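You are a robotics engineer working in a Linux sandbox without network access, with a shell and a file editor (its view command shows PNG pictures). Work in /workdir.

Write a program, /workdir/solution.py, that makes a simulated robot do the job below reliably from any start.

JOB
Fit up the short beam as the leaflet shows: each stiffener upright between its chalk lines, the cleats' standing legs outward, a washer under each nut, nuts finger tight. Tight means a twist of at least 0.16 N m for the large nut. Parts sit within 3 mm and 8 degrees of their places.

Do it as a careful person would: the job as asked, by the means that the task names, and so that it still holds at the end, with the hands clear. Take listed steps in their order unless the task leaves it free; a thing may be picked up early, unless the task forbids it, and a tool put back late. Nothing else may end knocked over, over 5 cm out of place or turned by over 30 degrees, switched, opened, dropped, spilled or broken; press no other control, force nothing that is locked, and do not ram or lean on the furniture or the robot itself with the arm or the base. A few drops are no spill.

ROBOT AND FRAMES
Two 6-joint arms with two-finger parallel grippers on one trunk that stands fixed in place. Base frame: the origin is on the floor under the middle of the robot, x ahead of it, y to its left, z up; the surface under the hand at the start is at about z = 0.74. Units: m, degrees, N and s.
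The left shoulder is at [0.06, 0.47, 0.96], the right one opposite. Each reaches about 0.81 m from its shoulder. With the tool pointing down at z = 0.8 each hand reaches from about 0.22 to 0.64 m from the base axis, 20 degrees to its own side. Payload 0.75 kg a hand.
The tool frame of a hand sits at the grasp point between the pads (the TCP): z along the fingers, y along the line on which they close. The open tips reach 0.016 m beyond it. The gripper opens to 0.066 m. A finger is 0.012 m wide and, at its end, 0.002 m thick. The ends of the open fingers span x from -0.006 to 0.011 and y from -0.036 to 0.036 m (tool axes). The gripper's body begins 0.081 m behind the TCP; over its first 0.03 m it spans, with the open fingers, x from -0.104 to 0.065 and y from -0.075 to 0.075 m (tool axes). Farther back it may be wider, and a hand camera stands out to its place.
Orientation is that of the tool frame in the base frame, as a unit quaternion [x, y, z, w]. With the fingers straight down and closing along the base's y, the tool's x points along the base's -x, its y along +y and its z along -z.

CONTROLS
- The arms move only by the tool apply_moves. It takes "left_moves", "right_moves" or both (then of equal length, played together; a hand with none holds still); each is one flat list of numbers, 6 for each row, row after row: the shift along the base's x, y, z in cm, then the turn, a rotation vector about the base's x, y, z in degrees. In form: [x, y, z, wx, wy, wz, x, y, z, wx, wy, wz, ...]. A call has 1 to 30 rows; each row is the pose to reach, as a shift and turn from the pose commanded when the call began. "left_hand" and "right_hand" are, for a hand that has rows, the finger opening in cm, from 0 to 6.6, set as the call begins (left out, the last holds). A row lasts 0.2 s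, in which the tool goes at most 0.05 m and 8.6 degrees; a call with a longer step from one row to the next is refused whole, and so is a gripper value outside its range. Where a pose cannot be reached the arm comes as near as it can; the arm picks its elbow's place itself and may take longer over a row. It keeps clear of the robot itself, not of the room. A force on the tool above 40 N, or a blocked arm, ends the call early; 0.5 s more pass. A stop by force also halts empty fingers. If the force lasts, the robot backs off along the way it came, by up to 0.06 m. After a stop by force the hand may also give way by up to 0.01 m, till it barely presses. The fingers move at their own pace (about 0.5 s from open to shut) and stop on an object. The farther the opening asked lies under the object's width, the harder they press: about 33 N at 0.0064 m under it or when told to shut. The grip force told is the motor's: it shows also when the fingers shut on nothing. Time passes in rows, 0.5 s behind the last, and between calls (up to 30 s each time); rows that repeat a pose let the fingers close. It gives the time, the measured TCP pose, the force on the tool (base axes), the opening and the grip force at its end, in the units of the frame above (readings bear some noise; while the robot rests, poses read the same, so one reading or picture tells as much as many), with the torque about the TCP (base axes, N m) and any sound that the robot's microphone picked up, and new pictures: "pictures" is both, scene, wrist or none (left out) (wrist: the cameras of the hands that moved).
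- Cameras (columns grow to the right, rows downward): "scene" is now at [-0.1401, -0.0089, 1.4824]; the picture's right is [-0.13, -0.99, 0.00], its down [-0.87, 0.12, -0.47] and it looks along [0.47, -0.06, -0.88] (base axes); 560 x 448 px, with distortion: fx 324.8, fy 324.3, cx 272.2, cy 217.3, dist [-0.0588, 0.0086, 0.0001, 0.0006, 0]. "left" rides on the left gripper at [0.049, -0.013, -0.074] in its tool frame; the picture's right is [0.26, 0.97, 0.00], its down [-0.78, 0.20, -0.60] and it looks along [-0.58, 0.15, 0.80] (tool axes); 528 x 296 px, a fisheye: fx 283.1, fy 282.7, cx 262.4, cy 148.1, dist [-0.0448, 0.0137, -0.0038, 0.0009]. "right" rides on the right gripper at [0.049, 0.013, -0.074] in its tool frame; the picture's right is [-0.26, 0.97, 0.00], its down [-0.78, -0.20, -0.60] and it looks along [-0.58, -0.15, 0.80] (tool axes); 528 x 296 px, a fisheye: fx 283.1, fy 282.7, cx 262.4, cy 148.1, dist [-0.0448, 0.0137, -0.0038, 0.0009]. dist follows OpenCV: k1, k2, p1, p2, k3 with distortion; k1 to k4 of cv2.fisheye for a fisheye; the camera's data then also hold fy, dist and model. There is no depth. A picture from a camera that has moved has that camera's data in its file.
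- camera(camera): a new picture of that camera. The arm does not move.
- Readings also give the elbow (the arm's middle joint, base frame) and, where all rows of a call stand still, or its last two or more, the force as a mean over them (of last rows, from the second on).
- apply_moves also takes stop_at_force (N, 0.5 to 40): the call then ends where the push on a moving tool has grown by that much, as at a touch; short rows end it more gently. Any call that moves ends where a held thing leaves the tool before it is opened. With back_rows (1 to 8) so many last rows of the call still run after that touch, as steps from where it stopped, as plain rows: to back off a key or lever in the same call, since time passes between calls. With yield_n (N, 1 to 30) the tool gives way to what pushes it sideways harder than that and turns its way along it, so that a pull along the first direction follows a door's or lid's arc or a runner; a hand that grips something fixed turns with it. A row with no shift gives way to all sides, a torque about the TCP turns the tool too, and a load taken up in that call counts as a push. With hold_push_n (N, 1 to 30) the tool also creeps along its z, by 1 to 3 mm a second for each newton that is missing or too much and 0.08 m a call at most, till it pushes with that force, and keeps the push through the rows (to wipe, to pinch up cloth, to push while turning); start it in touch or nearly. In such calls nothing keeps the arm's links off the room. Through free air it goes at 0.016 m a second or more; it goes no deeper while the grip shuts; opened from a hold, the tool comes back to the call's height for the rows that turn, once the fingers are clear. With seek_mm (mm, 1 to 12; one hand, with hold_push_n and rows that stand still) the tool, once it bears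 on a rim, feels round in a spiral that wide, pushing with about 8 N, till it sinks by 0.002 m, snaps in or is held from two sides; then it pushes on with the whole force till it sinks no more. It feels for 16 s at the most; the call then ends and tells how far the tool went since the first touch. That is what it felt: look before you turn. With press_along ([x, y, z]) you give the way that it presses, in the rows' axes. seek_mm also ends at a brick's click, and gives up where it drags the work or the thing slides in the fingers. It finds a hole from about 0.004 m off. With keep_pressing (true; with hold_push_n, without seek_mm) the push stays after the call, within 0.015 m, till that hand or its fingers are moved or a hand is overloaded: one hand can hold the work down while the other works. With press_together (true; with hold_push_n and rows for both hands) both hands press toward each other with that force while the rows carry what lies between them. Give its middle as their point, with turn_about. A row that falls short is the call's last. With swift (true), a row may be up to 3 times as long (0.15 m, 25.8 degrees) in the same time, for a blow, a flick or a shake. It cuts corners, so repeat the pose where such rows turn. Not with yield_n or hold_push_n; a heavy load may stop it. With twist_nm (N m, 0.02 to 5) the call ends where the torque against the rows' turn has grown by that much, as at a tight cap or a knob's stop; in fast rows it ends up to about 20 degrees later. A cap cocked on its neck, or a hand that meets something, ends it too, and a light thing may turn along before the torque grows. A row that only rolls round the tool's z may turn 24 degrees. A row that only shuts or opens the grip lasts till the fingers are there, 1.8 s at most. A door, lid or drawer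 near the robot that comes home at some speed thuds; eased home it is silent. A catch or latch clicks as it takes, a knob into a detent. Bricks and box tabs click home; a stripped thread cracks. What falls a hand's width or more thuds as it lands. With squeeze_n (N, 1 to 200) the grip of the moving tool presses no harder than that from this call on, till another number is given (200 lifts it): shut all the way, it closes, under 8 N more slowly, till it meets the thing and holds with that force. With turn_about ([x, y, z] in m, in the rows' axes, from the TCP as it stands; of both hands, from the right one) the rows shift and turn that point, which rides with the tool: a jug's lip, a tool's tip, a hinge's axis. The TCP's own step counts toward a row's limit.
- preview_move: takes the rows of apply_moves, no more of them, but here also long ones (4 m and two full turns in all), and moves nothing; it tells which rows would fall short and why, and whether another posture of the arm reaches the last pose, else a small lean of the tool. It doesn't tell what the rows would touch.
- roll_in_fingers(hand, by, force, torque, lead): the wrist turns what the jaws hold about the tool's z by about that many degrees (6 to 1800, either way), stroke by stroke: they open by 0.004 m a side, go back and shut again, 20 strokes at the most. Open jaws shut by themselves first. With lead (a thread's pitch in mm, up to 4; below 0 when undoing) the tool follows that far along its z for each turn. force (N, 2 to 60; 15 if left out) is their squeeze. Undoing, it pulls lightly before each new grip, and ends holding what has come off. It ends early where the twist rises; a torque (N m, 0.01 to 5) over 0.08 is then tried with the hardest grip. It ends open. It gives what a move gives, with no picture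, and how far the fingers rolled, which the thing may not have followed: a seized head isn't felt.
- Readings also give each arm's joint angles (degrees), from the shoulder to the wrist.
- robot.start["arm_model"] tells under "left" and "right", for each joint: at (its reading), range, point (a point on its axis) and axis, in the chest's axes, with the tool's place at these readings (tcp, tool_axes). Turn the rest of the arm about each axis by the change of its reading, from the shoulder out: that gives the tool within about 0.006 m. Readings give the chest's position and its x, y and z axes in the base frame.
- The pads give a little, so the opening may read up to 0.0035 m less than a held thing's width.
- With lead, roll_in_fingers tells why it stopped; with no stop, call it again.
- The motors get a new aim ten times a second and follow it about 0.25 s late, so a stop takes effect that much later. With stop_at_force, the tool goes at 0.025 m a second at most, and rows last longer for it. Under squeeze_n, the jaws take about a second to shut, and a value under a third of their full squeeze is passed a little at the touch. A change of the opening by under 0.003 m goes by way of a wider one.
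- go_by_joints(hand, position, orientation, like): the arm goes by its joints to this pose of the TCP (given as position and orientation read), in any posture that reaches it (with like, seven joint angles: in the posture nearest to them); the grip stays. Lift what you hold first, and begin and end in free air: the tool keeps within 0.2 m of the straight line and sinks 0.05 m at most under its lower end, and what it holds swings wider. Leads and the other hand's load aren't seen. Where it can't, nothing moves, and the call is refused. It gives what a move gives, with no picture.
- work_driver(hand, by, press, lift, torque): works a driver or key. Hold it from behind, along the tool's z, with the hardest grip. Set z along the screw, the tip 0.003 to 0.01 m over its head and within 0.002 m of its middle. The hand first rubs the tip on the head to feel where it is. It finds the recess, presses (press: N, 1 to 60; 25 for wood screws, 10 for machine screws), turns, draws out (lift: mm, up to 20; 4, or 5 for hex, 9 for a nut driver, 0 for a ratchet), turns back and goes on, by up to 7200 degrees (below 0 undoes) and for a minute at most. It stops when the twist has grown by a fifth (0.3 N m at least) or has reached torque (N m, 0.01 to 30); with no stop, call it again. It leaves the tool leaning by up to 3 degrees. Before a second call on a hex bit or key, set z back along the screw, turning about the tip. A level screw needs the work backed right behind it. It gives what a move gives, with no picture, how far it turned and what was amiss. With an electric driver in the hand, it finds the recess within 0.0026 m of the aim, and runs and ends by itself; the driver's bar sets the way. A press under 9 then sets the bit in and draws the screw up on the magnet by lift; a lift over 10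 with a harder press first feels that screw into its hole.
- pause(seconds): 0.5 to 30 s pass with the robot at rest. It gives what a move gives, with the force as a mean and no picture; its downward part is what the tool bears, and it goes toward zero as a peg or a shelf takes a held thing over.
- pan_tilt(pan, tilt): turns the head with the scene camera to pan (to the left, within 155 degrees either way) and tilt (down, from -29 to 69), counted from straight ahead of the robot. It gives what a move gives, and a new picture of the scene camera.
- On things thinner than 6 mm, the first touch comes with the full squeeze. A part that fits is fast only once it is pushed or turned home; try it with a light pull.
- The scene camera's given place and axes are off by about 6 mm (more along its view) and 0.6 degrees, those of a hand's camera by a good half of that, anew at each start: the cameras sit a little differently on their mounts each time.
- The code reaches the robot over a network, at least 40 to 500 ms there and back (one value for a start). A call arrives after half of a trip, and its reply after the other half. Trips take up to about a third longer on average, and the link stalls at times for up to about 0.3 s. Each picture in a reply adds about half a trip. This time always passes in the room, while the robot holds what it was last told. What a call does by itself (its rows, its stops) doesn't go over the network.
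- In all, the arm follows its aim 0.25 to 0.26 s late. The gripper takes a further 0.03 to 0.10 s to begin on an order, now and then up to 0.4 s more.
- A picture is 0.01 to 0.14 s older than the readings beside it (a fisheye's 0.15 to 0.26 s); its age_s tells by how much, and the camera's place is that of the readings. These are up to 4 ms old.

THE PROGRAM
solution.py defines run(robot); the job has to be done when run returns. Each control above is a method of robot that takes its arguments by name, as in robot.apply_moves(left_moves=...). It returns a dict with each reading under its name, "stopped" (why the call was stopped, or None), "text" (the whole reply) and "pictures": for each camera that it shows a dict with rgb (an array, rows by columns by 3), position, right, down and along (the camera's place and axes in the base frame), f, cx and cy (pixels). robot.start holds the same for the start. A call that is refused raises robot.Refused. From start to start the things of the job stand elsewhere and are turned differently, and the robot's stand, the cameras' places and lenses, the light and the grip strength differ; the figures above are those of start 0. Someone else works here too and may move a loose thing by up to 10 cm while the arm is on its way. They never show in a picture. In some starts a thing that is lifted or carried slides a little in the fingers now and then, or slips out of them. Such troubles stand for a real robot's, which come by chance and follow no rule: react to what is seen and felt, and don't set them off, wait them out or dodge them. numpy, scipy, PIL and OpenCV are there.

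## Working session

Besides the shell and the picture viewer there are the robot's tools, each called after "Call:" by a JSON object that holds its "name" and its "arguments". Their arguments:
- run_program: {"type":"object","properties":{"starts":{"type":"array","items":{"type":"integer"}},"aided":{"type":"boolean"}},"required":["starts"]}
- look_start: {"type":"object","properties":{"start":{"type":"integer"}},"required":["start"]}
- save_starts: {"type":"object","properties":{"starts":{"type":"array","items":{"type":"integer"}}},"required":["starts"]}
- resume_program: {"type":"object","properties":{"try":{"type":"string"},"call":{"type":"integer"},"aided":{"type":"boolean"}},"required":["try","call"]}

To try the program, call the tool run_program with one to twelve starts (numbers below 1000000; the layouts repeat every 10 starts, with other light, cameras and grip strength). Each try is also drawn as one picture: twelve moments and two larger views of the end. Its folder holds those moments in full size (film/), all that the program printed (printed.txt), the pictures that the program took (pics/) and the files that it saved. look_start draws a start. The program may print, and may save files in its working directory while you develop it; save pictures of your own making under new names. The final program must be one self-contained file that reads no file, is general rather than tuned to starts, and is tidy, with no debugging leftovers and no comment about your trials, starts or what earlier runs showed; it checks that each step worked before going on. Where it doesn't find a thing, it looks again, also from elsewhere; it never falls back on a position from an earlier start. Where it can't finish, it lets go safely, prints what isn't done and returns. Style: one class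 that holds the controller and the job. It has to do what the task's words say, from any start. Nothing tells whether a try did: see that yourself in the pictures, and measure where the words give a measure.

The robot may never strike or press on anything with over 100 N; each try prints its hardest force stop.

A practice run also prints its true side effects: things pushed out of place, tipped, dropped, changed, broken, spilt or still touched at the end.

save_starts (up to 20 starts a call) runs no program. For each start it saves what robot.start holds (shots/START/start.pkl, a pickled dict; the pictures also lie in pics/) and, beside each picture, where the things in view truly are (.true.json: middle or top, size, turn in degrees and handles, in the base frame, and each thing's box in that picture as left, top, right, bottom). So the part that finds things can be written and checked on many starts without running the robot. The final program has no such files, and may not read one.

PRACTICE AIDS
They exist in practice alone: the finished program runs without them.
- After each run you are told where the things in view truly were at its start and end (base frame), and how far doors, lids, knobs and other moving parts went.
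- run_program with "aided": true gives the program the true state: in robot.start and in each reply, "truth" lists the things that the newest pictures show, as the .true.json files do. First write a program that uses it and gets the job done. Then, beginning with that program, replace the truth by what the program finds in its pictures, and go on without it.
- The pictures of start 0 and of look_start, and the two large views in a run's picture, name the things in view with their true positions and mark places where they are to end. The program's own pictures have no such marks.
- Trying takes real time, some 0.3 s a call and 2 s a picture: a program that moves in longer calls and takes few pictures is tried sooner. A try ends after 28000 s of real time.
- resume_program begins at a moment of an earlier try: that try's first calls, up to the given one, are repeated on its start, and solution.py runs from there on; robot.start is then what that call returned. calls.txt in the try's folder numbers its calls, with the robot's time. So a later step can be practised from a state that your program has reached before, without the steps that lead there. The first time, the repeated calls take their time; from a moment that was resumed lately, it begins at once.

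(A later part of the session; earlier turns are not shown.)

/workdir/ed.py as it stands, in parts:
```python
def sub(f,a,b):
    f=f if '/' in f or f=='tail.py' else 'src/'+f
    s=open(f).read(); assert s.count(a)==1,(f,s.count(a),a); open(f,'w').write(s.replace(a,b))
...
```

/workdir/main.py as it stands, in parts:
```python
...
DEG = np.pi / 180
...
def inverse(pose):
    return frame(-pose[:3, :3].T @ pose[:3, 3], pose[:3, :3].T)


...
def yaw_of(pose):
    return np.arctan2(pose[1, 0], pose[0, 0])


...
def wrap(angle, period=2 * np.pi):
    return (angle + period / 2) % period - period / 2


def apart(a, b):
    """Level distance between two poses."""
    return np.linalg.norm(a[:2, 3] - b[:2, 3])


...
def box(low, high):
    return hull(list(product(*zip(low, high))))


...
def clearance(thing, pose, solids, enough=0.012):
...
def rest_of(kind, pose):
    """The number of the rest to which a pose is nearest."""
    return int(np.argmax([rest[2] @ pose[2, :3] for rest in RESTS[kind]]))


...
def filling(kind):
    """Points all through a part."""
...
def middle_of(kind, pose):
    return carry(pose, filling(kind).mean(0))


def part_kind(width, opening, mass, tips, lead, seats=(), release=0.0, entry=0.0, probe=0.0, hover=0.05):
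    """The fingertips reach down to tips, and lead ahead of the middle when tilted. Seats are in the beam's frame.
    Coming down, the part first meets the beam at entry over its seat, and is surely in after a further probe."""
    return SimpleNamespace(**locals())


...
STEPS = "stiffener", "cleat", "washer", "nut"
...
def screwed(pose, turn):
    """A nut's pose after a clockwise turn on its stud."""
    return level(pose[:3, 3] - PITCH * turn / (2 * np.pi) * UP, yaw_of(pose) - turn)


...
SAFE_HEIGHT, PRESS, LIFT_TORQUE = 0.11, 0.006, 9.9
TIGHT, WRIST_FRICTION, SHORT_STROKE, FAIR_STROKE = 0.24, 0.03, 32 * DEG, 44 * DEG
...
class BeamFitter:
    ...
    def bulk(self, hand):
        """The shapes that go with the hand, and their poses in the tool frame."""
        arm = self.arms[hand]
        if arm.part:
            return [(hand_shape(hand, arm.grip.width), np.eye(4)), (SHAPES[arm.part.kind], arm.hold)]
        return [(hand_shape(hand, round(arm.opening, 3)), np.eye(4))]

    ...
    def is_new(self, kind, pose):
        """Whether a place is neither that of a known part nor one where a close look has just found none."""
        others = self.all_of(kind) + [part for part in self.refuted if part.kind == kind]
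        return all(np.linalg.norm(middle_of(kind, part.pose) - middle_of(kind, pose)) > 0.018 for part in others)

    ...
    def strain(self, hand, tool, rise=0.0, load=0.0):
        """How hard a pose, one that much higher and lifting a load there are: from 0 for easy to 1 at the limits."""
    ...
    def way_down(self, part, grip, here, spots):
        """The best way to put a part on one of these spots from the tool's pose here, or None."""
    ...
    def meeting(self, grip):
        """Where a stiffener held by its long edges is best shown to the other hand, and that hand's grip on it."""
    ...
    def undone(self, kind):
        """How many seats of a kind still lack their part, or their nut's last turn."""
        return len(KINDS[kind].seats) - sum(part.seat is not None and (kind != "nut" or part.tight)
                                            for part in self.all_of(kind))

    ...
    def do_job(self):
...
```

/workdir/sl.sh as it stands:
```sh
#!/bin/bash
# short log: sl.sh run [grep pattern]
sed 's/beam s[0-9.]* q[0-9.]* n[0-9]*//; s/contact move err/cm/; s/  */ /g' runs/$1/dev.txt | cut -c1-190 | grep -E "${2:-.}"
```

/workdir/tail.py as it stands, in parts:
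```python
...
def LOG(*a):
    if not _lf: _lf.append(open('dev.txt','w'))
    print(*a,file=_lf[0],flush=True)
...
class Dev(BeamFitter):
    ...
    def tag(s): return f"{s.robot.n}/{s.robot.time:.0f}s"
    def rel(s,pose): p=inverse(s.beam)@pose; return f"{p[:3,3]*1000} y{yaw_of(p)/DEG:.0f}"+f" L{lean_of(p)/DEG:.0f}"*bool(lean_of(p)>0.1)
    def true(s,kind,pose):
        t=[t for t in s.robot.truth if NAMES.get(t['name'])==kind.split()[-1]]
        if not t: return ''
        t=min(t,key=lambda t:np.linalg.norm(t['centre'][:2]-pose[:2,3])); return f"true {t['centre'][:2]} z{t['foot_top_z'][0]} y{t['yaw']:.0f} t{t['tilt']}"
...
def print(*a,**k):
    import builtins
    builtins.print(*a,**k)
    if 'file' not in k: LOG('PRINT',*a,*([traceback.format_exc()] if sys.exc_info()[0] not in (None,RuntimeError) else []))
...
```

```bash
cd /workdir && cp -r src src_bak6 && awk 'length>120{print FILENAME":"FNR": "$0}' src/*.py; cat src/h_nuts.py; python3 -m pyflakes main.py 2>&1 | head
```

```text
src/b_shapes.py:219:         spans = (np.linspace(low, high, max(2, int((high - low) / 0.007) + 1)) for low, high in zip(body.low, body.high))
src/b_shapes.py:356:                box((-0.104, -0.035, -0.135), (-0.02, 0.035, -0.095)), box((-0.035, -0.035, -0.23), (0.035, 0.035, -0.1))]
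src/c_vision.py:203:     return (np.c_[normals[:, 0] ** 2 - normals[:, 1] ** 2, 2 * normals.prod(1)] * weight[:, None]).ravel() / weight.sum()
src/d_control.py:294:         if apart(start, goal) < 0.12 and all(self.strain(hand, tool) < 1 and clearance(thing, tool @ pose, solids) > 0.006
src/e_find.py:303:         if not fit or fit.share < 0.62 or np.linalg.norm(middle_of(kind, fit.pose) - middle_of(kind, part.pose)) > 0.008:
src/f_plan.py:221:                     put = SimpleNamespace(tool=slid, cost=self.strain(hand, slid) ** 2 + wedged * (16 * slant + 2 * across))
src/g_handle.py:182:         puts = (self.way_down(part, take.grip, take.tool, spots) if leans else self.meeting(take.grip) for take in takes)
src/g_handle.py:317:         return np.linalg.norm(error[:3]) < within * (2 if kind == "cleat" else 1) and np.linalg.norm(error[3:]) < 4 * DEG
src/h_nuts.py:63:         before, limit = yaw_of(self.tool(hand) @ inverse(way.grip.pose)), {} if way.rolled else {"twist_nm": TIGHT + 0.1}
src/h_nuts.py:148:             nut.pose, press = screwed(nut.pose, wrap(lag, 60 * DEG)), PRESS * (height > facts.entry - facts.probe - 0.002)
src/i_job.py:26:         pairs = sorted(zip(*linear_sum_assignment(distances)), key=lambda pair: (not parts[pair[0]].seen_close, pair[1]))

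    # ------------------------------------------------------------ nuts

    def best_strokes(self, nut):
        """The grip that turns a seated nut furthest in a stroke. Where room is short it holds the nut higher, opens
        less and rolls at the ends, for the jaws turn a nut back that has not come half way to its next flat."""
        point, solids, options = self.seat_of(nut)[:3, 3], self.solids(nut), []
        for opening, higher in ((0.036, 0), (0.032, 0), (0.033, 0.0015), (0.032, 0.003)):
            for grip in sorted(grips_for("nut"), key=lambda grip: grip.cost):
                if options and grip.cost / 4 + 0.25 > cheapest(options).cost:
                    break
                grip.pose = shifted(grip.pose, higher * UP)
                if not (turns := self.sweep(grip, point, opening, solids, 0.008, 0.002 - 0.001 * (opening < 0.035))):
                    continue
                way = SimpleNamespace(grip=grip, opening=opening, turns=turns, low=turns[0], high=turns[1])
                for _ in range(16):
                    free = [way.high - way.low < FAIR_STROKE and self.room(grip.hand, opening, tool, solids) > 0.0003
                            for tool in (on_nut(way, point, way.low - DEG), on_nut(way, point, way.high + DEG))]
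                    way.low, way.high = way.low - free[0] * DEG, way.high + free[1] * DEG
                span = way.high - way.low + 0.01
                way.rolled = max(turns[0] - way.low, way.high - turns[1])
                way.step = (20 if span > 2 and grip.cost < 0.1 else 7.5) * DEG
                way.cost = (1 / min(span, 4.2) + 20 * max(SHORT_STROKE - span, 0) + 4 * max(FAIR_STROKE - span, 0)
                            + 3 * way.rolled + grip.cost / 4 + 150 * higher)
                options.append(way)
            if options and cheapest(options).cost < 1.2:
                break
        return cheapest(options)

    def sight_nut(self, pic, nut, share=0.6):
        """Measures the nut's height and turn on its stud. Returns whether it is there."""
        seat = self.seat_of(nut)
        for doubt in (0.0012, 0.005):
            fits = [search(pic, SHAPES["nut"], level((*seat[:2, 3], nut.pose[2, 3]), yaw_of(nut.pose) + turn * DEG),
                           spread_of((0.0004, 0.0004, doubt), (0.7, 0.7, 5)), self.solids(nut), tries=2)
                    for turn in (0, 15, -15, 30)]
            fit = max(filter(None, fits), key=lambda fit: fit.value, default=None)
            if fit and fit.share > share and apart(fit.pose, seat) < 0.0015 and fit.pose[2, 3] > seat[2, 3] - 0.0015:
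                nut.pose = level(fit.pose[:3, 3], yaw_of(fit.pose))
                return True
        return False

    def find_nut(self, hand, nut):
        """Like sight_nut, but with a second look from further back; a nut that has gone is a fault."""
        if not self.sight_nut(self.look(hand), nut):
            here = self.tool(hand)
            self.move(hand, self.view_of(hand, here, 0.03), 0.012, look=True)
            if not self.sight_nut(self.look(hand), nut):
                self.lose(nut, nut.pose[:3, 3])
                raise RuntimeError("a nut is not on its stud")
            self.move(hand, here, 0.008)

    def twist_felt(self, hand):
        """The torque with which a nut holds against the hand, from the wrist's last joint."""
        along = read_pose(self.reply, hand)[:3, 2]
        return (np.dot(self.reply[hand + "_moment"], -along) - WRIST_FRICTION) / -along[2]

    def stroke(self, nut, way, start, end, step, press=0.0):
        """Turns the gripped nut clockwise, following its thread. Returns whether it met a hard stop."""
        hand, top = way.grip.hand, nut.pose[:3, 3] - press * UP
        poses = [on_nut(way, top - PITCH * (start - turn) / (2 * np.pi) * UP, turn)
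                 for turn in np.linspace(start, end, int(np.ceil((start - end) / step)) + 1)[1:]]
        before, limit = yaw_of(self.tool(hand) @ inverse(way.grip.pose)), {} if way.rolled else {"twist_nm": TIGHT + 0.1}
        stop = self.follow(hand, poses, free=False, swift=step > 8 * DEG, **limit)
        turned = (before - yaw_of(self.tool(hand) @ inverse(way.grip.pose)) + 0.3) % (2 * np.pi) - 0.3
        nut.pose = screwed(nut.pose, turned)
        return bool(stop and "torque" in stop), start - turned if stop else end

    def tighten(self, nut, way, start, lag):
        """Turns the gripped nut in small steps till it holds hard; a rolled grip feels no twist and takes one step."""
        if way.rolled or lag > 20 * DEG:
            end = max(start - np.clip(36 * DEG - lag, 6 * DEG, 15 * DEG), way.low)
            return self.stroke(nut, way, start, end, 7.5 * DEG)
        hard, turn, felt = False, start, 0.0
        while turn > way.low + DEG and not hard:
            end = max(turn - np.clip((TIGHT + 0.05 - felt) / 0.033, 3, 8) * DEG, way.low)
            stopped, turn = self.stroke(nut, way, turn, end, 4 * DEG)
            felt = self.twist_felt(way.grip.hand)
            hard = stopped or felt > TIGHT
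        return hard, turn

    def start_nut(self, hand, index, grip):
        """Turns the nut that was just set on a stud as far as the hand can, pressing, and lets it go."""
        arm, facts = self.arms[hand], KINDS["nut"]
        nut, now = arm.part, yaw_of(self.tool(hand) @ inverse(grip.pose))
        nut.seat, nut.stray = index, False
        nut.pose = level(self.seat_of(nut)[:3, 3] + (facts.entry - facts.probe) * UP, now)
        low, high = self.sweep(grip, nut.pose[:3, 3], facts.release, self.solids(nut), 0.006) or (now, now)
        low, arm.part = now - (now - low + 0.2) % (2 * np.pi) + 0.2, None
        if low < now - DEG:
            way = SimpleNamespace(grip=grip, turns=(low, now), rolled=0)
            self.stroke(nut, way, now, max(low, now - 5.5), 7.5 * DEG, PRESS)
        self.relax(hand, facts.release)

    def turn_back(self, nut, way, now, snug, look=False):
        """Opens and turns to the next stroke's start: on the nut's flats if they leave room, else as far as it goes.
        Gives that turn, and how far the nut lags behind it."""
        flats = way.high + 2 * DEG - (way.high + 2 * DEG - yaw_of(nut.pose)) % (60 * DEG)
        start = flats if flats > way.low + (3 if snug else 50) * DEG else way.high
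        if look or abs(start - now) > 4 * DEG or self.arms[way.grip.hand].opening < 0.01:
            turns = np.linspace(now, start, int(abs(start - now) / way.step) + 2)
            self.follow(way.grip.hand, [on_nut(way, nut.pose[:3, 3], turn) for turn in turns], way.opening, wait=2,
                        look=look, swift=way.step > 8 * DEG)
        return start, (flats - start) % (60 * DEG)

    def close_on(self, nut, way, turn):
        """Grips a nut on its stud. A finger that has ridden onto it is lifted off and brought down anew."""
        hand, goal = way.grip.hand, on_nut(way, nut.pose[:3, 3], turn)
        for _ in range(3):
            self.settle(hand, goal, 0.0012, 2)
            if np.linalg.norm(gap(self.tool(hand), goal)[:3]) < 0.0035:
                if self.shut(way.grip):
                    return
                self.relax(hand, way.opening)
            self.move(hand, shifted(goal, 0.014 * UP), 0.008)
            self.settle(hand, shifted(goal, 0.012 * UP))
            self.move(hand, goal, 0.004)
        raise RuntimeError("the fingers missed a nut")

    def run_down(self, nut):
        """Runs a nut down its stud, stroke by stroke, till it holds against the hand without giving way."""
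        facts, way = KINDS["nut"], self.best_strokes(nut)
        if not way:
            raise RuntimeError("no hand can turn a nut")
        hand, now, seen = way.grip.hand, way.turns[1], None
        self.use(hand)
        self.travel(hand, shifted(on_nut(way, nut.pose[:3, 3], now), 0.015 * UP), opening=way.opening)
        lowest, unseen, idle, firm, snug, hard, effort = np.inf, np.inf, 0.0, 0, False, False, 0.0
        while idle < 4 * np.pi:
            if unseen > 2 or snug or hard:
                now, _ = self.turn_back(nut, way, now, snug, look=True)
                self.find_nut(hand, nut)
                height = nut.pose[2, 3] - self.seat_of(nut)[2, 3]
                if snug and -2 * DEG < wrap(seen - yaw_of(nut.pose), 60 * DEG) < 4 * DEG and height < 0.0015:
                    firm += 2 * hard or 10 * DEG < effort < 50 * DEG
                else:
                    firm = 0
                if firm > 1:
                    nut.tight = True
                    return self.move(hand, self.view_of(hand, self.tool(hand), 0.025), 0.012)
                if height < lowest - 0.0004:
                    lowest, idle = height, 0.0
                seen, unseen = yaw_of(nut.pose), 0.0
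            height = nut.pose[2, 3] - self.seat_of(nut)[2, 3]
            snug = not unseen and height < 0.0008 + 0.0003 * (snug or hard) + 0.00005 * idle
            start, lag = self.turn_back(nut, way, now, snug)
            self.close_on(nut, way, start)
            nut.pose, press = screwed(nut.pose, wrap(lag, 60 * DEG)), PRESS * (height > facts.entry - facts.probe - 0.002)
            if snug:
                hard, now = self.tighten(nut, way, start, lag)
            else:
                end = max(way.low, start - max(height - 0.0003, 0.0001) / PITCH * 2 * np.pi)
                hard, now = self.stroke(nut, way, start, end, 7.5 * DEG if press else way.step, press)
            if hard or press or snug:
                self.relax(hand, way.opening)
            if not self.arms[hand].aim_known:
                self.jump(hand, on_nut(way, nut.pose[:3, 3], now))
            effort, low = lag + start - now, nut.pose[2, 3] - self.seat_of(nut)[2, 3] < 0.001
            unseen, idle = np.inf if low else unseen + effort, idle + max(start - now, 0.3)
        raise RuntimeError("a nut does not run down tight")
python3.13: No module named pyflakes
```

```bash
cd /workdir && python3 - <<'E'
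from ed import *
sub('b_shapes.py','''        spans = (np.linspace(low, high, max(2, int((high - low) / 0.007) + 1)) for low, high in zip(body.low, body.high))
        grid = np.array(list(product(*spans)))
''','''        counts = np.maximum(((body.high - body.low) / 0.007).astype(int) + 1, 2)
        grid = np.array(list(product(*map(np.linspace, body.low, body.high, counts))))
''')
sub('b_shapes.py','''(-0.02, 0.035, -0.095)), box((-0.035''','''(-0.02, 0.035, -0.095)),
               box((-0.035''')
sub('c_vision.py','''    return (np.c_[normals[:, 0] ** 2 - normals[:, 1] ** 2, 2 * normals.prod(1)] * weight[:, None]).ravel() / weight.sum()''','''    x, y = normals.T
    return (np.c_[x * x - y * y, 2 * x * y] * weight[:, None]).ravel() / weight.sum()''')
sub('d_control.py','''        if apart(start, goal) < 0.12 and all(self.strain(hand, tool) < 1 and clearance(thing, tool @ pose, solids) > 0.006
                                             for tool in poses for thing, pose in self.bulk(hand)):
''','''        free = (self.strain(hand, tool) < 1 and clearance(thing, tool @ pose, solids) > 0.006
                for tool in poses for thing, pose in self.bulk(hand))
        if apart(start, goal) < 0.12 and all(free):
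''')
sub('e_find.py','''        if not fit or fit.share < 0.62 or np.linalg.norm(middle_of(kind, fit.pose) - middle_of(kind, part.pose)) > 0.008:
''','''        if not fit or fit.share < 0.62 or middles_apart(kind, fit.pose, part.pose) > 0.008:
''')
sub('e_find.py','''all(np.linalg.norm(middle_of(kind, part.pose) - middle_of(kind, pose)) > 0.018 for part in others)''','''all(middles_apart(kind, part.pose, pose) > 0.018 for part in others)''')
sub('b_shapes.py','''def part_kind(''','''def middles_apart(kind, pose, other):
    return np.linalg.norm(middle_of(kind, pose) - middle_of(kind, other))


def part_kind(''')
sub('f_plan.py','''                    put = SimpleNamespace(tool=slid, cost=self.strain(hand, slid) ** 2 + wedged * (16 * slant + 2 * across))
''','''                    cost = self.strain(hand, slid) ** 2 + wedged * (16 * slant + 2 * across)
                    put = SimpleNamespace(tool=slid, cost=cost)
''')
sub('g_handle.py','''        puts = (self.way_down(part, take.grip, take.tool, spots) if leans else self.meeting(take.grip) for take in takes)
''','''        puts = (self.way_down(part, way.grip, way.tool, spots) if leans else self.meeting(way.grip) for way in takes)
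''')
sub('g_handle.py','''        return np.linalg.norm(error[:3]) < within * (2 if kind == "cleat" else 1) and np.linalg.norm(error[3:]) < 4 * DEG''','''        return np.linalg.norm(error[:3]) < within * (1 + (kind == "cleat")) and np.linalg.norm(error[3:]) < 4 * DEG''')
sub('h_nuts.py','''        before, limit = yaw_of(self.tool(hand) @ inverse(way.grip.pose)), {} if way.rolled else {"twist_nm": TIGHT + 0.1}
''','''        before = yaw_of(self.tool(hand) @ inverse(way.grip.pose))
        limit = {} if way.rolled else {"twist_nm": TIGHT + 0.1}
''')
sub('h_nuts.py','''            nut.pose, press = screwed(nut.pose, wrap(lag, 60 * DEG)), PRESS * (height > facts.entry - facts.probe - 0.002)
''','''            nut.pose = screwed(nut.pose, wrap(lag, 60 * DEG))
            press = PRESS * (height > facts.entry - facts.probe - 0.002)
''')
sub('i_job.py','''        pairs = sorted(zip(*linear_sum_assignment(distances)), key=lambda pair: (not parts[pair[0]].seen_close, pair[1]))
''','''        pairs = list(zip(*linear_sum_assignment(distances)))
        pairs.sort(key=lambda pair: (not parts[pair[0]].seen_close, pair[1]))
''')
E
awk 'length>120{print FILENAME":"FNR}' src/*.py; sed -n 1,18p src/a_base.py; cat > x4.py <<'E'

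class Full(Dev):
    def stand_up(s,part):
        LOG(s.tag(),'STANDUP',part.kind,rest_of(part.kind,part.pose),s.rel(part.pose),s.true(part.kind,part.pose)); return super().stand_up(part)
def run(robot):
    s=Full(robot)
    try: s.do_job()
    except SystemExit: pass
    except Exception: LOG(traceback.format_exc()); raise
    finally: LOG(s.tag(),'END',{k:s.undone(k) for k in STEPS},f"cpu {time.process_time():.0f}")
E
./mk.sh x4.py; python3 - <<'E'
import main,numpy as np
print([len(main.filling(k)) for k in main.STEPS])
E
```

```text
"""Fits up the short beam: stiffeners, cleats, washers and nuts, in the leaflet's order."""

from functools import lru_cache
from itertools import product
from types import SimpleNamespace

import cv2
import numpy as np
from scipy.optimize import linear_sum_assignment
from scipy.spatial import ConvexHull
from scipy.spatial.transform import Rotation

SIDE = {"left": 1, "right": -1}
UP = np.array([0.0, 0.0, 1.0])
DEG = np.pi / 180


# ---------------------------------------------------------------- poses (4 x 4 matrices)
[252, 624, 58, 28]
```

Call:
{"name": "run_program", "arguments": {"starts": [60,61,62,63,64,65,66,67,68,69,76,77], "aided": true}}

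```text
start 60: the program ran to its end; ended at 1181 s after 544 calls; force stops 0; side effects: none; picture: runs/030_start60/film.png
truly, at the start (base frame, m): stiffener plate middle [0.3, 0.295, 0.762], turned -90.0 degrees; end cleat middle [0.418, 0.22, 0.765], turned -128.0 degrees; stiffener plate middle [0.3, -0.395, 0.762], turned -90.0 degrees; end cleat middle [0.492, -0.298, 0.765], turned 25.0 degrees; thick washer middle [0.27, 0.136, 0.758], turned -90.0 degrees; thick washer middle [0.27, 0.082, 0.758], turned -90.0 degrees; thick washer middle [0.27, 0.028, 0.758], turned -90.0 degrees; thick washer middle [0.27, -0.026, 0.758], turned -90.0 degrees; large nut middle [0.35, -0.04, 0.746], turned -119.0 degrees; large nut middle [0.26, -0.122, 0.746], turned -15.0 degrees; large nut middle [0.374, -0.26, 0.746], turned 1.0 degrees; large nut middle [0.236, -0.258, 0.746], turned 17.0 degrees; beam leaflet middle [0.674, 0.011, 0.873], turned -76.0 degrees
truly, at the end (base frame, m): stiffener plate middle [0.445, -0.005, 0.814], turned 0.0 degrees; end cleat middle [0.445, 0.114, 0.82], turned 90.0 degrees; stiffener plate middle [0.444, -0.094, 0.814], turned 180.0 degrees; end cleat middle [0.445, -0.213, 0.82], turned -90.0 degrees; thick washer middle [0.474, 0.099, 0.803], turned -22.0 degrees; thick washer middle [0.418, 0.101, 0.803], turned -23.0 degrees; large nut middle [0.473, 0.1, 0.812], turned 6.0 degrees; large nut middle [0.417, 0.1, 0.812], turned 174.0 degrees; large nut middle [0.473, -0.2, 0.812], turned 142.0 degrees; large nut middle [0.417, -0.2, 0.812], turned -151.0 degrees
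The beam is fitted up.

start 61: the program ran to its end; ended at 1088 s after 523 calls; force stops 1, the hardest at 40 N; side effects: none; picture: runs/030_start61/film.png
truly, at the start (base frame, m): stiffener plate middle [0.35, 0.345, 0.762], turned -90.0 degrees; end cleat middle [0.452, 0.301, 0.765], turned 29.0 degrees; stiffener plate middle [0.35, -0.345, 0.762], turned -90.0 degrees; end cleat middle [0.535, -0.289, 0.765], turned 69.0 degrees; thick washer middle [0.32, 0.186, 0.758], turned -90.0 degrees; thick washer middle [0.32, 0.132, 0.758], turned -90.0 degrees; thick washer middle [0.32, 0.078, 0.758], turned -90.0 degrees; thick washer middle [0.32, 0.024, 0.758], turned -90.0 degrees; large nut middle [0.364, -0.045, 0.746], turned 138.0 degrees; large nut middle [0.437, -0.223, 0.746], turned 18.0 degrees; large nut middle [0.379, -0.2, 0.746], turned 13.0 degrees; large nut middle [0.433, -0.307, 0.746], turned 30.0 degrees
truly, at the end (base frame, m): stiffener plate middle [0.495, 0.044, 0.814], turned 0.0 degrees; end cleat middle [0.496, 0.162, 0.82], turned 90.0 degrees; stiffener plate middle [0.495, -0.045, 0.814], turned -180.0 degrees; end cleat middle [0.495, -0.162, 0.82], turned -90.0 degrees; thick washer middle [0.523, 0.15, 0.803], turned -67.0 degrees; thick washer middle [0.467, 0.15, 0.803], turned -17.0 degrees; large nut middle [0.523, 0.15, 0.812], turned -149.0 degrees; large nut middle [0.523, -0.15, 0.812], turned 31.0 degrees; large nut middle [0.467, 0.15, 0.812], turned -109.0 degrees; large nut middle [0.467, -0.15, 0.812], turned -148.0 degrees
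The beam is fitted up.

start 62: the program ran to its end; ended at 271 s after 123 calls; force stops 0; side effects: trim washer2 is still touched; picture: runs/030_start62/film.png
truly, at the start (base frame, m): stiffener plate middle [0.35, 0.345, 0.762], turned -90.0 degrees; end cleat middle [0.498, 0.371, 0.765], turned -33.0 degrees; stiffener plate middle [0.35, -0.345, 0.762], turned -90.0 degrees; end cleat middle [0.535, -0.323, 0.765], turned 140.0 degrees; thick washer middle [0.32, 0.186, 0.758], turned -90.0 degrees; thick washer middle [0.32, 0.132, 0.758], turned -90.0 degrees; thick washer middle [0.32, 0.078, 0.758], turned -90.0 degrees; thick washer middle [0.32, 0.024, 0.758], turned -90.0 degrees; large nut middle [0.368, -0.045, 0.746], turned 85.0 degrees; large nut middle [0.292, -0.077, 0.746], turned 35.0 degrees; large nut middle [0.388, -0.178, 0.746], turned 31.0 degrees; large nut middle [0.315, -0.186, 0.746], turned 89.0 degrees; beam leaflet middle [0.752, -0.063, 0.873], turned -98.0 degrees
truly, at the end (base frame, m): stiffener plate middle [0.496, 0.044, 0.814], turned 0.0 degrees; end cleat middle [0.496, 0.162, 0.82], turned 89.0 degrees; stiffener plate middle [0.495, -0.045, 0.814], turned -180.0 degrees; end cleat middle [0.496, -0.163, 0.82], turned -90.0 degrees; thick washer middle [0.32, 0.186, 0.758], turned -90.0 degrees; thick washer middle [0.527, 0.151, 0.825], turned -19.0 degrees; thick washer middle [0.32, 0.078, 0.758], turned -90.0 degrees; thick washer middle [0.32, 0.024, 0.758], turned -90.0 degrees; large nut middle [0.368, -0.045, 0.746], turned 85.0 degrees; large nut middle [0.292, -0.077, 0.746], turned 35.0 degrees; large nut middle [0.388, -0.178, 0.746], turned 31.0 degrees; large nut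 middle [0.315, -0.186, 0.746], turned 89.0 degrees; beam leaflet middle [0.752, -0.063, 0.873], turned -98.0 degrees
Trouble: the washer has slid too far in the fingers
Trouble: there is no room to put the washer down
Trouble: there is no room to put the washer down
Trouble: there is no room to put the washer down
Trouble: there is no room to put the washer down
Trouble: there is no room to put the washer down
Stopped: there is no room to put the washer down
Not done: 4 x washer, 4 x nut

start 63: the program ran to its end; ended at 1136 s after 496 calls; force stops 0; side effects: none; picture: runs/030_start63/film.png
truly, at the start (base frame, m): stiffener plate middle [0.3, 0.295, 0.762], turned -90.0 degrees; end cleat middle [0.449, 0.306, 0.765], turned -14.0 degrees; stiffener plate middle [0.3, -0.395, 0.762], turned -90.0 degrees; end cleat middle [0.408, -0.35, 0.765], turned -76.0 degrees; thick washer middle [0.27, 0.136, 0.758], turned -90.0 degrees; thick washer middle [0.27, 0.082, 0.758], turned -90.0 degrees; thick washer middle [0.27, 0.028, 0.758], turned -90.0 degrees; thick washer middle [0.27, -0.026, 0.758], turned -90.0 degrees; large nut middle [0.308, -0.089, 0.746], turned -19.0 degrees; large nut middle [0.267, -0.15, 0.746], turned -5.0 degrees; large nut middle [0.352, -0.259, 0.746], turned 3.0 degrees; large nut middle [0.266, -0.24, 0.746], turned 26.0 degrees
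truly, at the end (base frame, m): stiffener plate middle [0.445, -0.005, 0.814], turned 1.0 degrees; end cleat middle [0.444, 0.113, 0.82], turned 90.0 degrees; stiffener plate middle [0.445, -0.095, 0.814], turned 0.0 degrees; end cleat middle [0.446, -0.213, 0.82], turned -89.0 degrees; thick washer middle [0.416, 0.1, 0.803], turned -40.0 degrees; thick washer middle [0.474, 0.099, 0.803], turned -22.0 degrees; large nut middle [0.473, 0.1, 0.812], turned 91.0 degrees; large nut middle [0.417, 0.1, 0.812], turned -83.0 degrees; large nut middle [0.473, -0.2, 0.812], turned 84.0 degrees; large nut middle [0.417, -0.2, 0.812], turned -153.0 degrees
The beam is fitted up.

start 64: the program ran to its end; ended at 1627 s after 694 calls; force stops 0; side effects: none; picture: runs/030_start64/film.png
truly, at the start (base frame, m): stiffener plate middle [0.4, 0.345, 0.762], turned -90.0 degrees; end cleat middle [0.637, 0.306, 0.765], turned -43.0 degrees; stiffener plate middle [0.4, -0.345, 0.762], turned -90.0 degrees; end cleat middle [0.605, -0.297, 0.765], turned 125.0 degrees; thick washer middle [0.37, 0.186, 0.758], turned -90.0 degrees; thick washer middle [0.37, 0.132, 0.758], turned -90.0 degrees; thick washer middle [0.37, 0.078, 0.758], turned -90.0 degrees; thick washer middle [0.37, 0.024, 0.758], turned -90.0 degrees; large nut middle [0.447, 0.019, 0.746], turned -14.0 degrees; large nut middle [0.359, -0.055, 0.746], turned 44.0 degrees; large nut middle [0.437, -0.167, 0.746], turned 52.0 degrees; large nut middle [0.47, -0.298, 0.746], turned 29.0 degrees
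truly, at the end (base frame, m): stiffener plate middle [0.545, 0.043, 0.814], turned 1.0 degrees; end cleat middle [0.545, 0.162, 0.82], turned 90.0 degrees; stiffener plate middle [0.545, -0.046, 0.814], turned -180.0 degrees; end cleat middle [0.545, -0.163, 0.82], turned -90.0 degrees; thick washer middle [0.517, 0.15, 0.803], turned -68.0 degrees; thick washer middle [0.574, 0.15, 0.803], turned 161.0 degrees; large nut middle [0.573, 0.15, 0.812], turned -3.0 degrees; large nut middle [0.517, 0.15, 0.812], turned 151.0 degrees; large nut middle [0.517, -0.15, 0.812], turned 162.0 degrees; large nut middle [0.573, -0.15, 0.812], turned 113.0 degrees
Trouble: the left arm's move ended early: stopped in row 9 (left hand): the held thing left the tool; the commanded pose is now the measured one
The beam is fitted up.

start 65: the program ran to its end; ended at 611 s after 64 calls; force stops 0; side effects: none; picture: runs/030_start65/film.png
truly, at the start (base frame, m): stiffener plate middle [0.3, 0.295, 0.762], turned -90.0 degrees; end cleat middle [0.568, 0.253, 0.765], turned -166.0 degrees; stiffener plate middle [0.3, -0.395, 0.762], turned -90.0 degrees; end cleat middle [0.415, -0.321, 0.765], turned 19.0 degrees; thick washer middle [0.27, 0.136, 0.758], turned -90.0 degrees; thick washer middle [0.27, 0.082, 0.758], turned -90.0 degrees; thick washer middle [0.27, 0.028, 0.758], turned -90.0 degrees; thick washer middle [0.27, -0.026, 0.758], turned -90.0 degrees; large nut middle [0.324, -0.02, 0.746], turned 15.0 degrees; large nut middle [0.345, -0.222, 0.746], turned 42.0 degrees; large nut middle [0.219, -0.161, 0.746], turned 24.0 degrees; large nut middle [0.224, -0.222, 0.746], turned 33.0 degrees; beam leaflet middle [0.663, -0.114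, 0.873], turned -92.0 degrees
truly, at the end (base frame, m): stiffener plate middle [0.3, 0.295, 0.762], turned -90.0 degrees; end cleat middle [0.568, 0.253, 0.765], turned -166.0 degrees; stiffener plate middle [0.3, -0.395, 0.762], turned -90.0 degrees; end cleat middle [0.415, -0.321, 0.765], turned 19.0 degrees; thick washer middle [0.27, 0.136, 0.758], turned -90.0 degrees; thick washer middle [0.27, 0.082, 0.758], turned -90.0 degrees; thick washer middle [0.27, 0.028, 0.758], turned -90.0 degrees; thick washer middle [0.27, -0.026, 0.758], turned -90.0 degrees; large nut middle [0.324, -0.02, 0.746], turned 15.0 degrees; large nut middle [0.345, -0.222, 0.746], turned 42.0 degrees; large nut middle [0.219, -0.161, 0.746], turned 24.0 degrees; large nut middle [0.224, -0.222, 0.746], turned 33.0 degrees; beam leaflet middle [0.663, -0.114, 0.873], turned -92.0 degrees
Trouble: the left arm's move ended early: stopped in row 8 (left hand): the held thing left the tool; the commanded pose is now the measured one

start 66: the program ran to its end; ended at 2662 s after 984 calls; force stops 0; side effects: none; picture: runs/030_start66/film.png
truly, at the start (base frame, m): stiffener plate middle [0.45, 0.245, 0.762], turned -90.0 degrees; end cleat middle [0.667, 0.215, 0.765], turned -101.0 degrees; stiffener plate middle [0.45, -0.445, 0.762], turned -90.0 degrees; end cleat middle [0.601, -0.422, 0.765], turned -73.0 degrees; thick washer middle [0.42, 0.086, 0.758], turned -90.0 degrees; thick washer middle [0.42, 0.032, 0.758], turned -90.0 degrees; thick washer middle [0.42, -0.022, 0.758], turned -90.0 degrees; thick washer middle [0.42, -0.076, 0.758], turned -90.0 degrees; large nut middle [0.381, -0.146, 0.746], turned -72.0 degrees; large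 nut middle [0.37, -0.203, 0.746], turned 27.0 degrees; large nut middle [0.436, -0.243, 0.746], turned 1.0 degrees; large nut middle [0.504, -0.333, 0.746], turned 15.0 degrees
truly, at the end (base frame, m): stiffener plate middle [0.595, -0.055, 0.814], turned 180.0 degrees; end cleat middle [0.596, 0.062, 0.82], turned 90.0 degrees; stiffener plate middle [0.594, -0.146, 0.814], turned -180.0 degrees; end cleat middle [0.595, -0.262, 0.82], turned -89.0 degrees; thick washer middle [0.623, 0.049, 0.803], turned 60.0 degrees; thick washer middle [0.567, 0.05, 0.803], turned -66.0 degrees; large nut middle [0.623, 0.05, 0.812], turned -50.0 degrees; large nut middle [0.567, 0.05, 0.812], turned -45.0 degrees; large nut middle [0.567, -0.25, 0.812], turned 132.0 degrees; large nut middle [0.623, -0.25, 0.812], turned 35.0 degrees
The beam is fitted up.

start 67: the program ran to its end; ended at 2102 s after 918 calls; force stops 0; side effects: none; picture: runs/030_start67/film.png
truly, at the start (base frame, m): stiffener plate middle [0.45, 0.295, 0.762], turned -90.0 degrees; end cleat middle [0.706, 0.299, 0.765], turned 25.0 degrees; stiffener plate middle [0.45, -0.395, 0.762], turned -90.0 degrees; end cleat middle [0.699, -0.393, 0.765], turned 112.0 degrees; thick washer middle [0.42, 0.136, 0.758], turned -90.0 degrees; thick washer middle [0.42, 0.082, 0.758], turned -90.0 degrees; thick washer middle [0.42, 0.028, 0.758], turned -90.0 degrees; thick washer middle [0.42, -0.026, 0.758], turned -90.0 degrees; large nut middle [0.474, -0.004, 0.746], turned 156.0 degrees; large nut middle [0.377, -0.107, 0.746], turned 18.0 degrees; large nut middle [0.503, -0.078, 0.747], turned 44.0 degrees; large nut middle [0.539, -0.298, 0.746], turned 44.0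 degrees
truly, at the end (base frame, m): stiffener plate middle [0.595, -0.005, 0.814], turned 180.0 degrees; end cleat middle [0.595, 0.113, 0.82], turned 89.0 degrees; stiffener plate middle [0.595, -0.095, 0.814], turned -180.0 degrees; end cleat middle [0.595, -0.213, 0.82], turned -90.0 degrees; thick washer middle [0.567, 0.1, 0.803], turned -61.0 degrees; thick washer middle [0.623, 0.1, 0.803], turned -105.0 degrees; large nut middle [0.567, 0.1, 0.812], turned 153.0 degrees; large nut middle [0.567, -0.2, 0.812], turned 134.0 degrees; large nut middle [0.623, 0.1, 0.812], turned -54.0 degrees; large nut middle [0.623, -0.2, 0.812], turned 33.0 degrees
Trouble: the right arm's move ended early: stopped in row 18 (right hand): the held thing left the tool; the commanded pose is now the measured one
Trouble: the left arm's move ended early: stopped in row 12 (left hand): the held thing left the tool; the commanded pose is now the measured one
The beam is fitted up.

start 68: the program ran to its end; ended at 926 s after 265 calls; force stops 0; side effects: trim nut2 on the floor; picture: runs/030_start68/film.png
truly, at the start (base frame, m): stiffener plate middle [0.45, 0.345, 0.762], turned -90.0 degrees; end cleat middle [0.62, 0.324, 0.765], turned -178.0 degrees; stiffener plate middle [0.45, -0.345, 0.762], turned -90.0 degrees; end cleat middle [0.602, -0.367, 0.765], turned -100.0 degrees; thick washer middle [0.42, 0.186, 0.758], turned -90.0 degrees; thick washer middle [0.42, 0.132, 0.758], turned -90.0 degrees; thick washer middle [0.42, 0.078, 0.758], turned -90.0 degrees; thick washer middle [0.42, 0.024, 0.758], turned -90.0 degrees; large nut middle [0.461, -0.12, 0.746], turned 8.0 degrees; large nut middle [0.498, -0.01, 0.746],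 turned 49.0 degrees; large nut middle [0.469, -0.2, 0.746], turned 37.0 degrees; large nut middle [0.499, -0.276, 0.746], turned 164.0 degrees
truly, at the end (base frame, m): stiffener plate middle [0.595, 0.046, 0.814], turned 0.0 degrees; end cleat middle [0.595, 0.164, 0.82], turned 90.0 degrees; stiffener plate middle [0.595, -0.044, 0.814], turned 180.0 degrees; end cleat middle [0.594, -0.162, 0.82], turned -89.0 degrees; thick washer middle [0.623, 0.15, 0.803], turned 163.0 degrees; thick washer middle [0.567, 0.15, 0.803], turned 47.0 degrees; thick washer middle [0.624, -0.149, 0.803], turned -155.0 degrees; thick washer middle [0.566, -0.15, 0.803], turned -167.0 degrees; large nut middle [0.461, -0.12, 0.746], turned 8.0 degrees; large nut middle [0.407, -0.056, 0.006], turned -105.0 degrees; large nut middle [0.469, -0.2, 0.746], turned 37.0 degrees; large nut middle [0.499, -0.276, 0.746], turned 164.0 degrees
Trouble: the stiffener is not on its seat
Trouble: the left arm's move ended early: stopped in row 11 (left hand): the held thing left the tool; the commanded pose is now the measured one

start 69: the program ran to its end; ended at 1333 s after 581 calls; force stops 0; side effects: none; picture: runs/030_start69/film.png
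truly, at the start (base frame, m): stiffener plate middle [0.35, 0.395, 0.762], turned -90.0 degrees; end cleat middle [0.627, 0.36, 0.765], turned 97.0 degrees; stiffener plate middle [0.35, -0.295, 0.762], turned -90.0 degrees; end cleat middle [0.459, -0.188, 0.765], turned 5.0 degrees; thick washer middle [0.32, 0.236, 0.758], turned -90.0 degrees; thick washer middle [0.32, 0.182, 0.758], turned -90.0 degrees; thick washer middle [0.32, 0.128, 0.758], turned -90.0 degrees; thick washer middle [0.32, 0.074, 0.758], turned -90.0 degrees; large nut middle [0.344, 0.014, 0.746], turned 169.0 degrees; large nut middle [0.381, 0.081, 0.746], turned 11.0 degrees; large nut middle [0.374, -0.167, 0.746], turned 6.0 degrees; large nut middle [0.27, -0.122, 0.746], turned 82.0 degrees; beam leaflet middle [0.74, 0.06, 0.873], turned -77.0 degrees
truly, at the end (base frame, m): stiffener plate middle [0.496, 0.095, 0.814], turned 0.0 degrees; end cleat middle [0.496, 0.212, 0.82], turned 90.0 degrees; stiffener plate middle [0.495, 0.006, 0.814], turned -180.0 degrees; end cleat middle [0.496, -0.113, 0.82], turned -89.0 degrees; thick washer middle [0.468, 0.199, 0.803], turned -70.0 degrees; thick washer middle [0.522, 0.2, 0.803], turned -25.0 degrees; thick washer middle [0.523, -0.1, 0.803], turned -155.0 degrees; large nut middle [0.467, 0.2, 0.812], turned -44.0 degrees; large nut middle [0.523, 0.2, 0.812], turned 136.0 degrees; large nut middle [0.523, -0.1, 0.812], turned 147.0 degrees; large nut middle [0.467, -0.1, 0.812], turned -77.0 degrees
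Trouble: the washer is not on its seat
Trouble: the nut has slid too far in the fingers
The beam is fitted up.

start 76: the program ran to its end; ended at 2457 s after 1139 calls; force stops 3, the hardest at 40 N; side effects: none; picture: runs/030_start76/film.png
truly, at the start (base frame, m): stiffener plate middle [0.45, 0.245, 0.762], turned -90.0 degrees; end cleat middle [0.667, 0.215, 0.765], turned -101.0 degrees; stiffener plate middle [0.45, -0.445, 0.762], turned -90.0 degrees; end cleat middle [0.601, -0.422, 0.765], turned -73.0 degrees; thick washer middle [0.42, 0.086, 0.758], turned -90.0 degrees; thick washer middle [0.42, 0.032, 0.758], turned -90.0 degrees; thick washer middle [0.42, -0.022, 0.758], turned -90.0 degrees; thick washer middle [0.42, -0.076, 0.758], turned -90.0 degrees; large nut middle [0.381, -0.146, 0.746], turned -72.0 degrees; large nut middle [0.37, -0.203, 0.746], turned 27.0 degrees; large nut middle [0.436, -0.243, 0.746], turned 1.0 degrees; large nut middle [0.504, -0.333, 0.746], turned 15.0 degrees
truly, at the end (base frame, m): stiffener plate middle [0.595, -0.055, 0.814], turned -180.0 degrees; end cleat middle [0.596, 0.064, 0.82], turned 90.0 degrees; stiffener plate middle [0.594, -0.145, 0.814], turned -180.0 degrees; end cleat middle [0.595, -0.263, 0.82], turned -90.0 degrees; thick washer middle [0.624, 0.051, 0.803], turned 28.0 degrees; thick washer middle [0.567, 0.049, 0.803], turned 175.0 degrees; large nut middle [0.623, 0.05, 0.812], turned -74.0 degrees; large nut middle [0.567, -0.25, 0.812], turned 132.0 degrees; large nut middle [0.567, 0.05, 0.812], turned -48.0 degrees; large nut middle [0.623, -0.25, 0.812], turned 38.0 degrees
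Trouble: the fingers missed a nut
Trouble: the fingers missed a nut
Trouble: the fingers missed a nut
Trouble: the left arm's move ended early: stopped in row 1 (left hand): the force on the tool passed its limit at 40 N (the readings are from after the stop); the commanded pose is now the measured one
The beam is fitted up.

start 77: the program ran to its end; ended at 2760 s after 1108 calls; force stops 0; side effects: none; picture: runs/030_start77/film.png
truly, at the start (base frame, m): stiffener plate middle [0.45, 0.295, 0.762], turned -90.0 degrees; end cleat middle [0.706, 0.299, 0.765], turned 25.0 degrees; stiffener plate middle [0.45, -0.395, 0.762], turned -90.0 degrees; end cleat middle [0.699, -0.393, 0.765], turned 112.0 degrees; thick washer middle [0.42, 0.136, 0.758], turned -90.0 degrees; thick washer middle [0.42, 0.082, 0.758], turned -90.0 degrees; thick washer middle [0.42, 0.028, 0.758], turned -90.0 degrees; thick washer middle [0.42, -0.026, 0.758], turned -90.0 degrees; large nut middle [0.474, -0.004, 0.746], turned 156.0 degrees; large nut middle [0.377, -0.107, 0.746], turned 18.0 degrees; large nut middle [0.503, -0.078, 0.747], turned 44.0 degrees; large nut middle [0.539, -0.298, 0.746], turned 44.0 degrees
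truly, at the end (base frame, m): stiffener plate middle [0.596, -0.006, 0.814], turned 180.0 degrees; end cleat middle [0.596, 0.113, 0.82], turned 89.0 degrees; stiffener plate middle [0.595, -0.095, 0.814], turned 180.0 degrees; end cleat middle [0.595, -0.213, 0.82], turned -90.0 degrees; thick washer middle [0.567, 0.101, 0.803], turned -110.0 degrees; thick washer middle [0.623, 0.1, 0.803], turned -89.0 degrees; large nut middle [0.567, 0.1, 0.812], turned -150.0 degrees; large nut middle [0.567, -0.2, 0.812], turned 139.0 degrees; large nut middle [0.623, 0.1, 0.812], turned 70.0 degrees; large nut middle [0.623, -0.2, 0.812], turned 37.0 degrees
Trouble: the stiffener is not on its seat
Trouble: the stiffener is not on its seat
Trouble: the right arm's move ended early: stopped in row 16 (right hand): the held thing left the tool; the commanded pose is now the measured one
Trouble: the fingers missed a nut
Trouble: the hand did not get to the nut
The beam is fitted up.
```

```bash
cd /workdir; for s in 62 65 68; do echo "== $s"; ./sl.sh 030_start$s | grep -v 'seated' | tail -$([ $s = 62 ] && echo 16 || echo 200) | { [ $s = 62 ] && cat || grep -B4 -A4 -m1 'held thing left' ; } | cut -c1-150; done; ./sl.sh 030_start65 'notice.*\[\(|CONFIRM|END|ABORT' | cut -c1-150; grep -h END runs/030*/dev.txt | awk '{print $1,$NF}' | tr '\n' ' '
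```

```text
== 62
123/271s held [ 0.6 0. -2. ] [0. 6.8 0. ] at [ 29.2 150.3 76.5] y4 L7 lean6.8 true [0.527, 0.151] z0.821 y-19 t7
PRINT Trouble: the washer has slid too far in the fingers
123/271s PUTASIDE left
PRINT Trouble: there is no room to put the washer down
123/271s PUTASIDE left
PRINT Trouble: there is no room to put the washer down
123/271s PUTASIDE left
PRINT Trouble: there is no room to put the washer down
123/271s PUTASIDE left
PRINT Trouble: there is no room to put the washer down
123/271s PUTASIDE left
PRINT Trouble: there is no room to put the washer down
123/271s PUTASIDE left
PRINT Stopped: there is no room to put the washer down
PRINT Not done: 4 x washer, 4 x nut
123/271s END {'stiffener': 0, 'cleat': 0, 'washer': 4, 'nut': 4} cpu 23
== 65
17/61s PLAN stiffener [-144.1 345.5 -9. ] y-89 -> 0 seat left c1.5 t25 h-89>-0 0s
18/66s see True s0.86 q0.61 n119 [-144.8 343.1 -9.3] y-90 moved [-0.7 -2.4 -0.3] true [0.3, 0.295] z0.743 y-90 t0
19/68s see True s0.97 q0.73 n136 [-145. 342.9 -8.9] y-90 moved [-0.3 -0.1 0.4] true [0.3, 0.295] z0.743 y-90 t0
23/74s grasp w 0.0074 33.0 off [ 0.3 0.9 -0.1]
 !24 stopped in row 8 (left hand): the held thing left the tool; the commanded pose is now the measured one
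PRINT Trouble: the left arm's move ended early: stopped in row 8 (left hand): the held thing left the tool; the commanded pose is now the measured one
29/84s notice stiffener []
31/98s survey le[ 659 -111] ra[264 61] wa[264 142] wa[264 88] wa[264 34] wa[264 -20] ho[ 294 -392] st[ 294 -392] ho[294 297] nu[320 -15] nu[ 340 -217]
32/114s notice stiffener []
== 68
202/463s see True s0.84 q0.68 n72 [-156. -89.1 -11.9] y-17 moved [ 1.1 -0.2 -0.2] true [0.439, -0.089] z0.74 y45 t0
202/463s PLAN nut [-156. -89.1 -11.9] y-17 -> 1 seat left c0.9 t30 h-47>43 0s
203/467s see True s0.86 q0.72 n75 [-155.9 -89.7 -12.2] y-16 moved [ 0.1 -0.6 -0.3] true [0.439, -0.089] z0.74 y45 t0
206/472s grasp w 0.0229 26.7 off [1.2 0.8 0.1]
 !207 stopped in row 11 (left hand): the held thing left the tool; the commanded pose is now the measured one heard: thud
PRINT Trouble: the left arm's move ended early: stopped in row 11 (left hand): the held thing left the tool; the commanded pose is now the measured on
 !208 heard: thud, thud
213/489s notice nut [('nut', '[ 8.6 127.9 57.1] y45 L29')]
215/506s see False nofit [ 8.6 127.9 57.1] y45 L29 moved [0. 0. 0.] true [0.407, -0.056] z0.0 y-105 t0
58/517s notice stiffener [('stiffener', '[ 28.5 -146.8 71.4] y90 L90')]
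60/528s CONFIRM stiffener [ 28.5 -146.8 71.4] y90 L90 -> False [ 28.5 -146.8 71.4] y90 L90 true [0.3, -0.395] z0.743 y-90 t0 41s
ABORT not found
64/610s END {'stiffener': 2, 'cleat': 2, 'washer': 4, 'nut': 4} cpu 434
544/1181s 48 523/1088s 46 123/271s 23 496/1136s 43 694/1627s 83 64/610s 434 984/2661s 80 918/2102s 107 265/926s 265 581/1333s 60 1139/2456s 90 1108/2760s 244 
```

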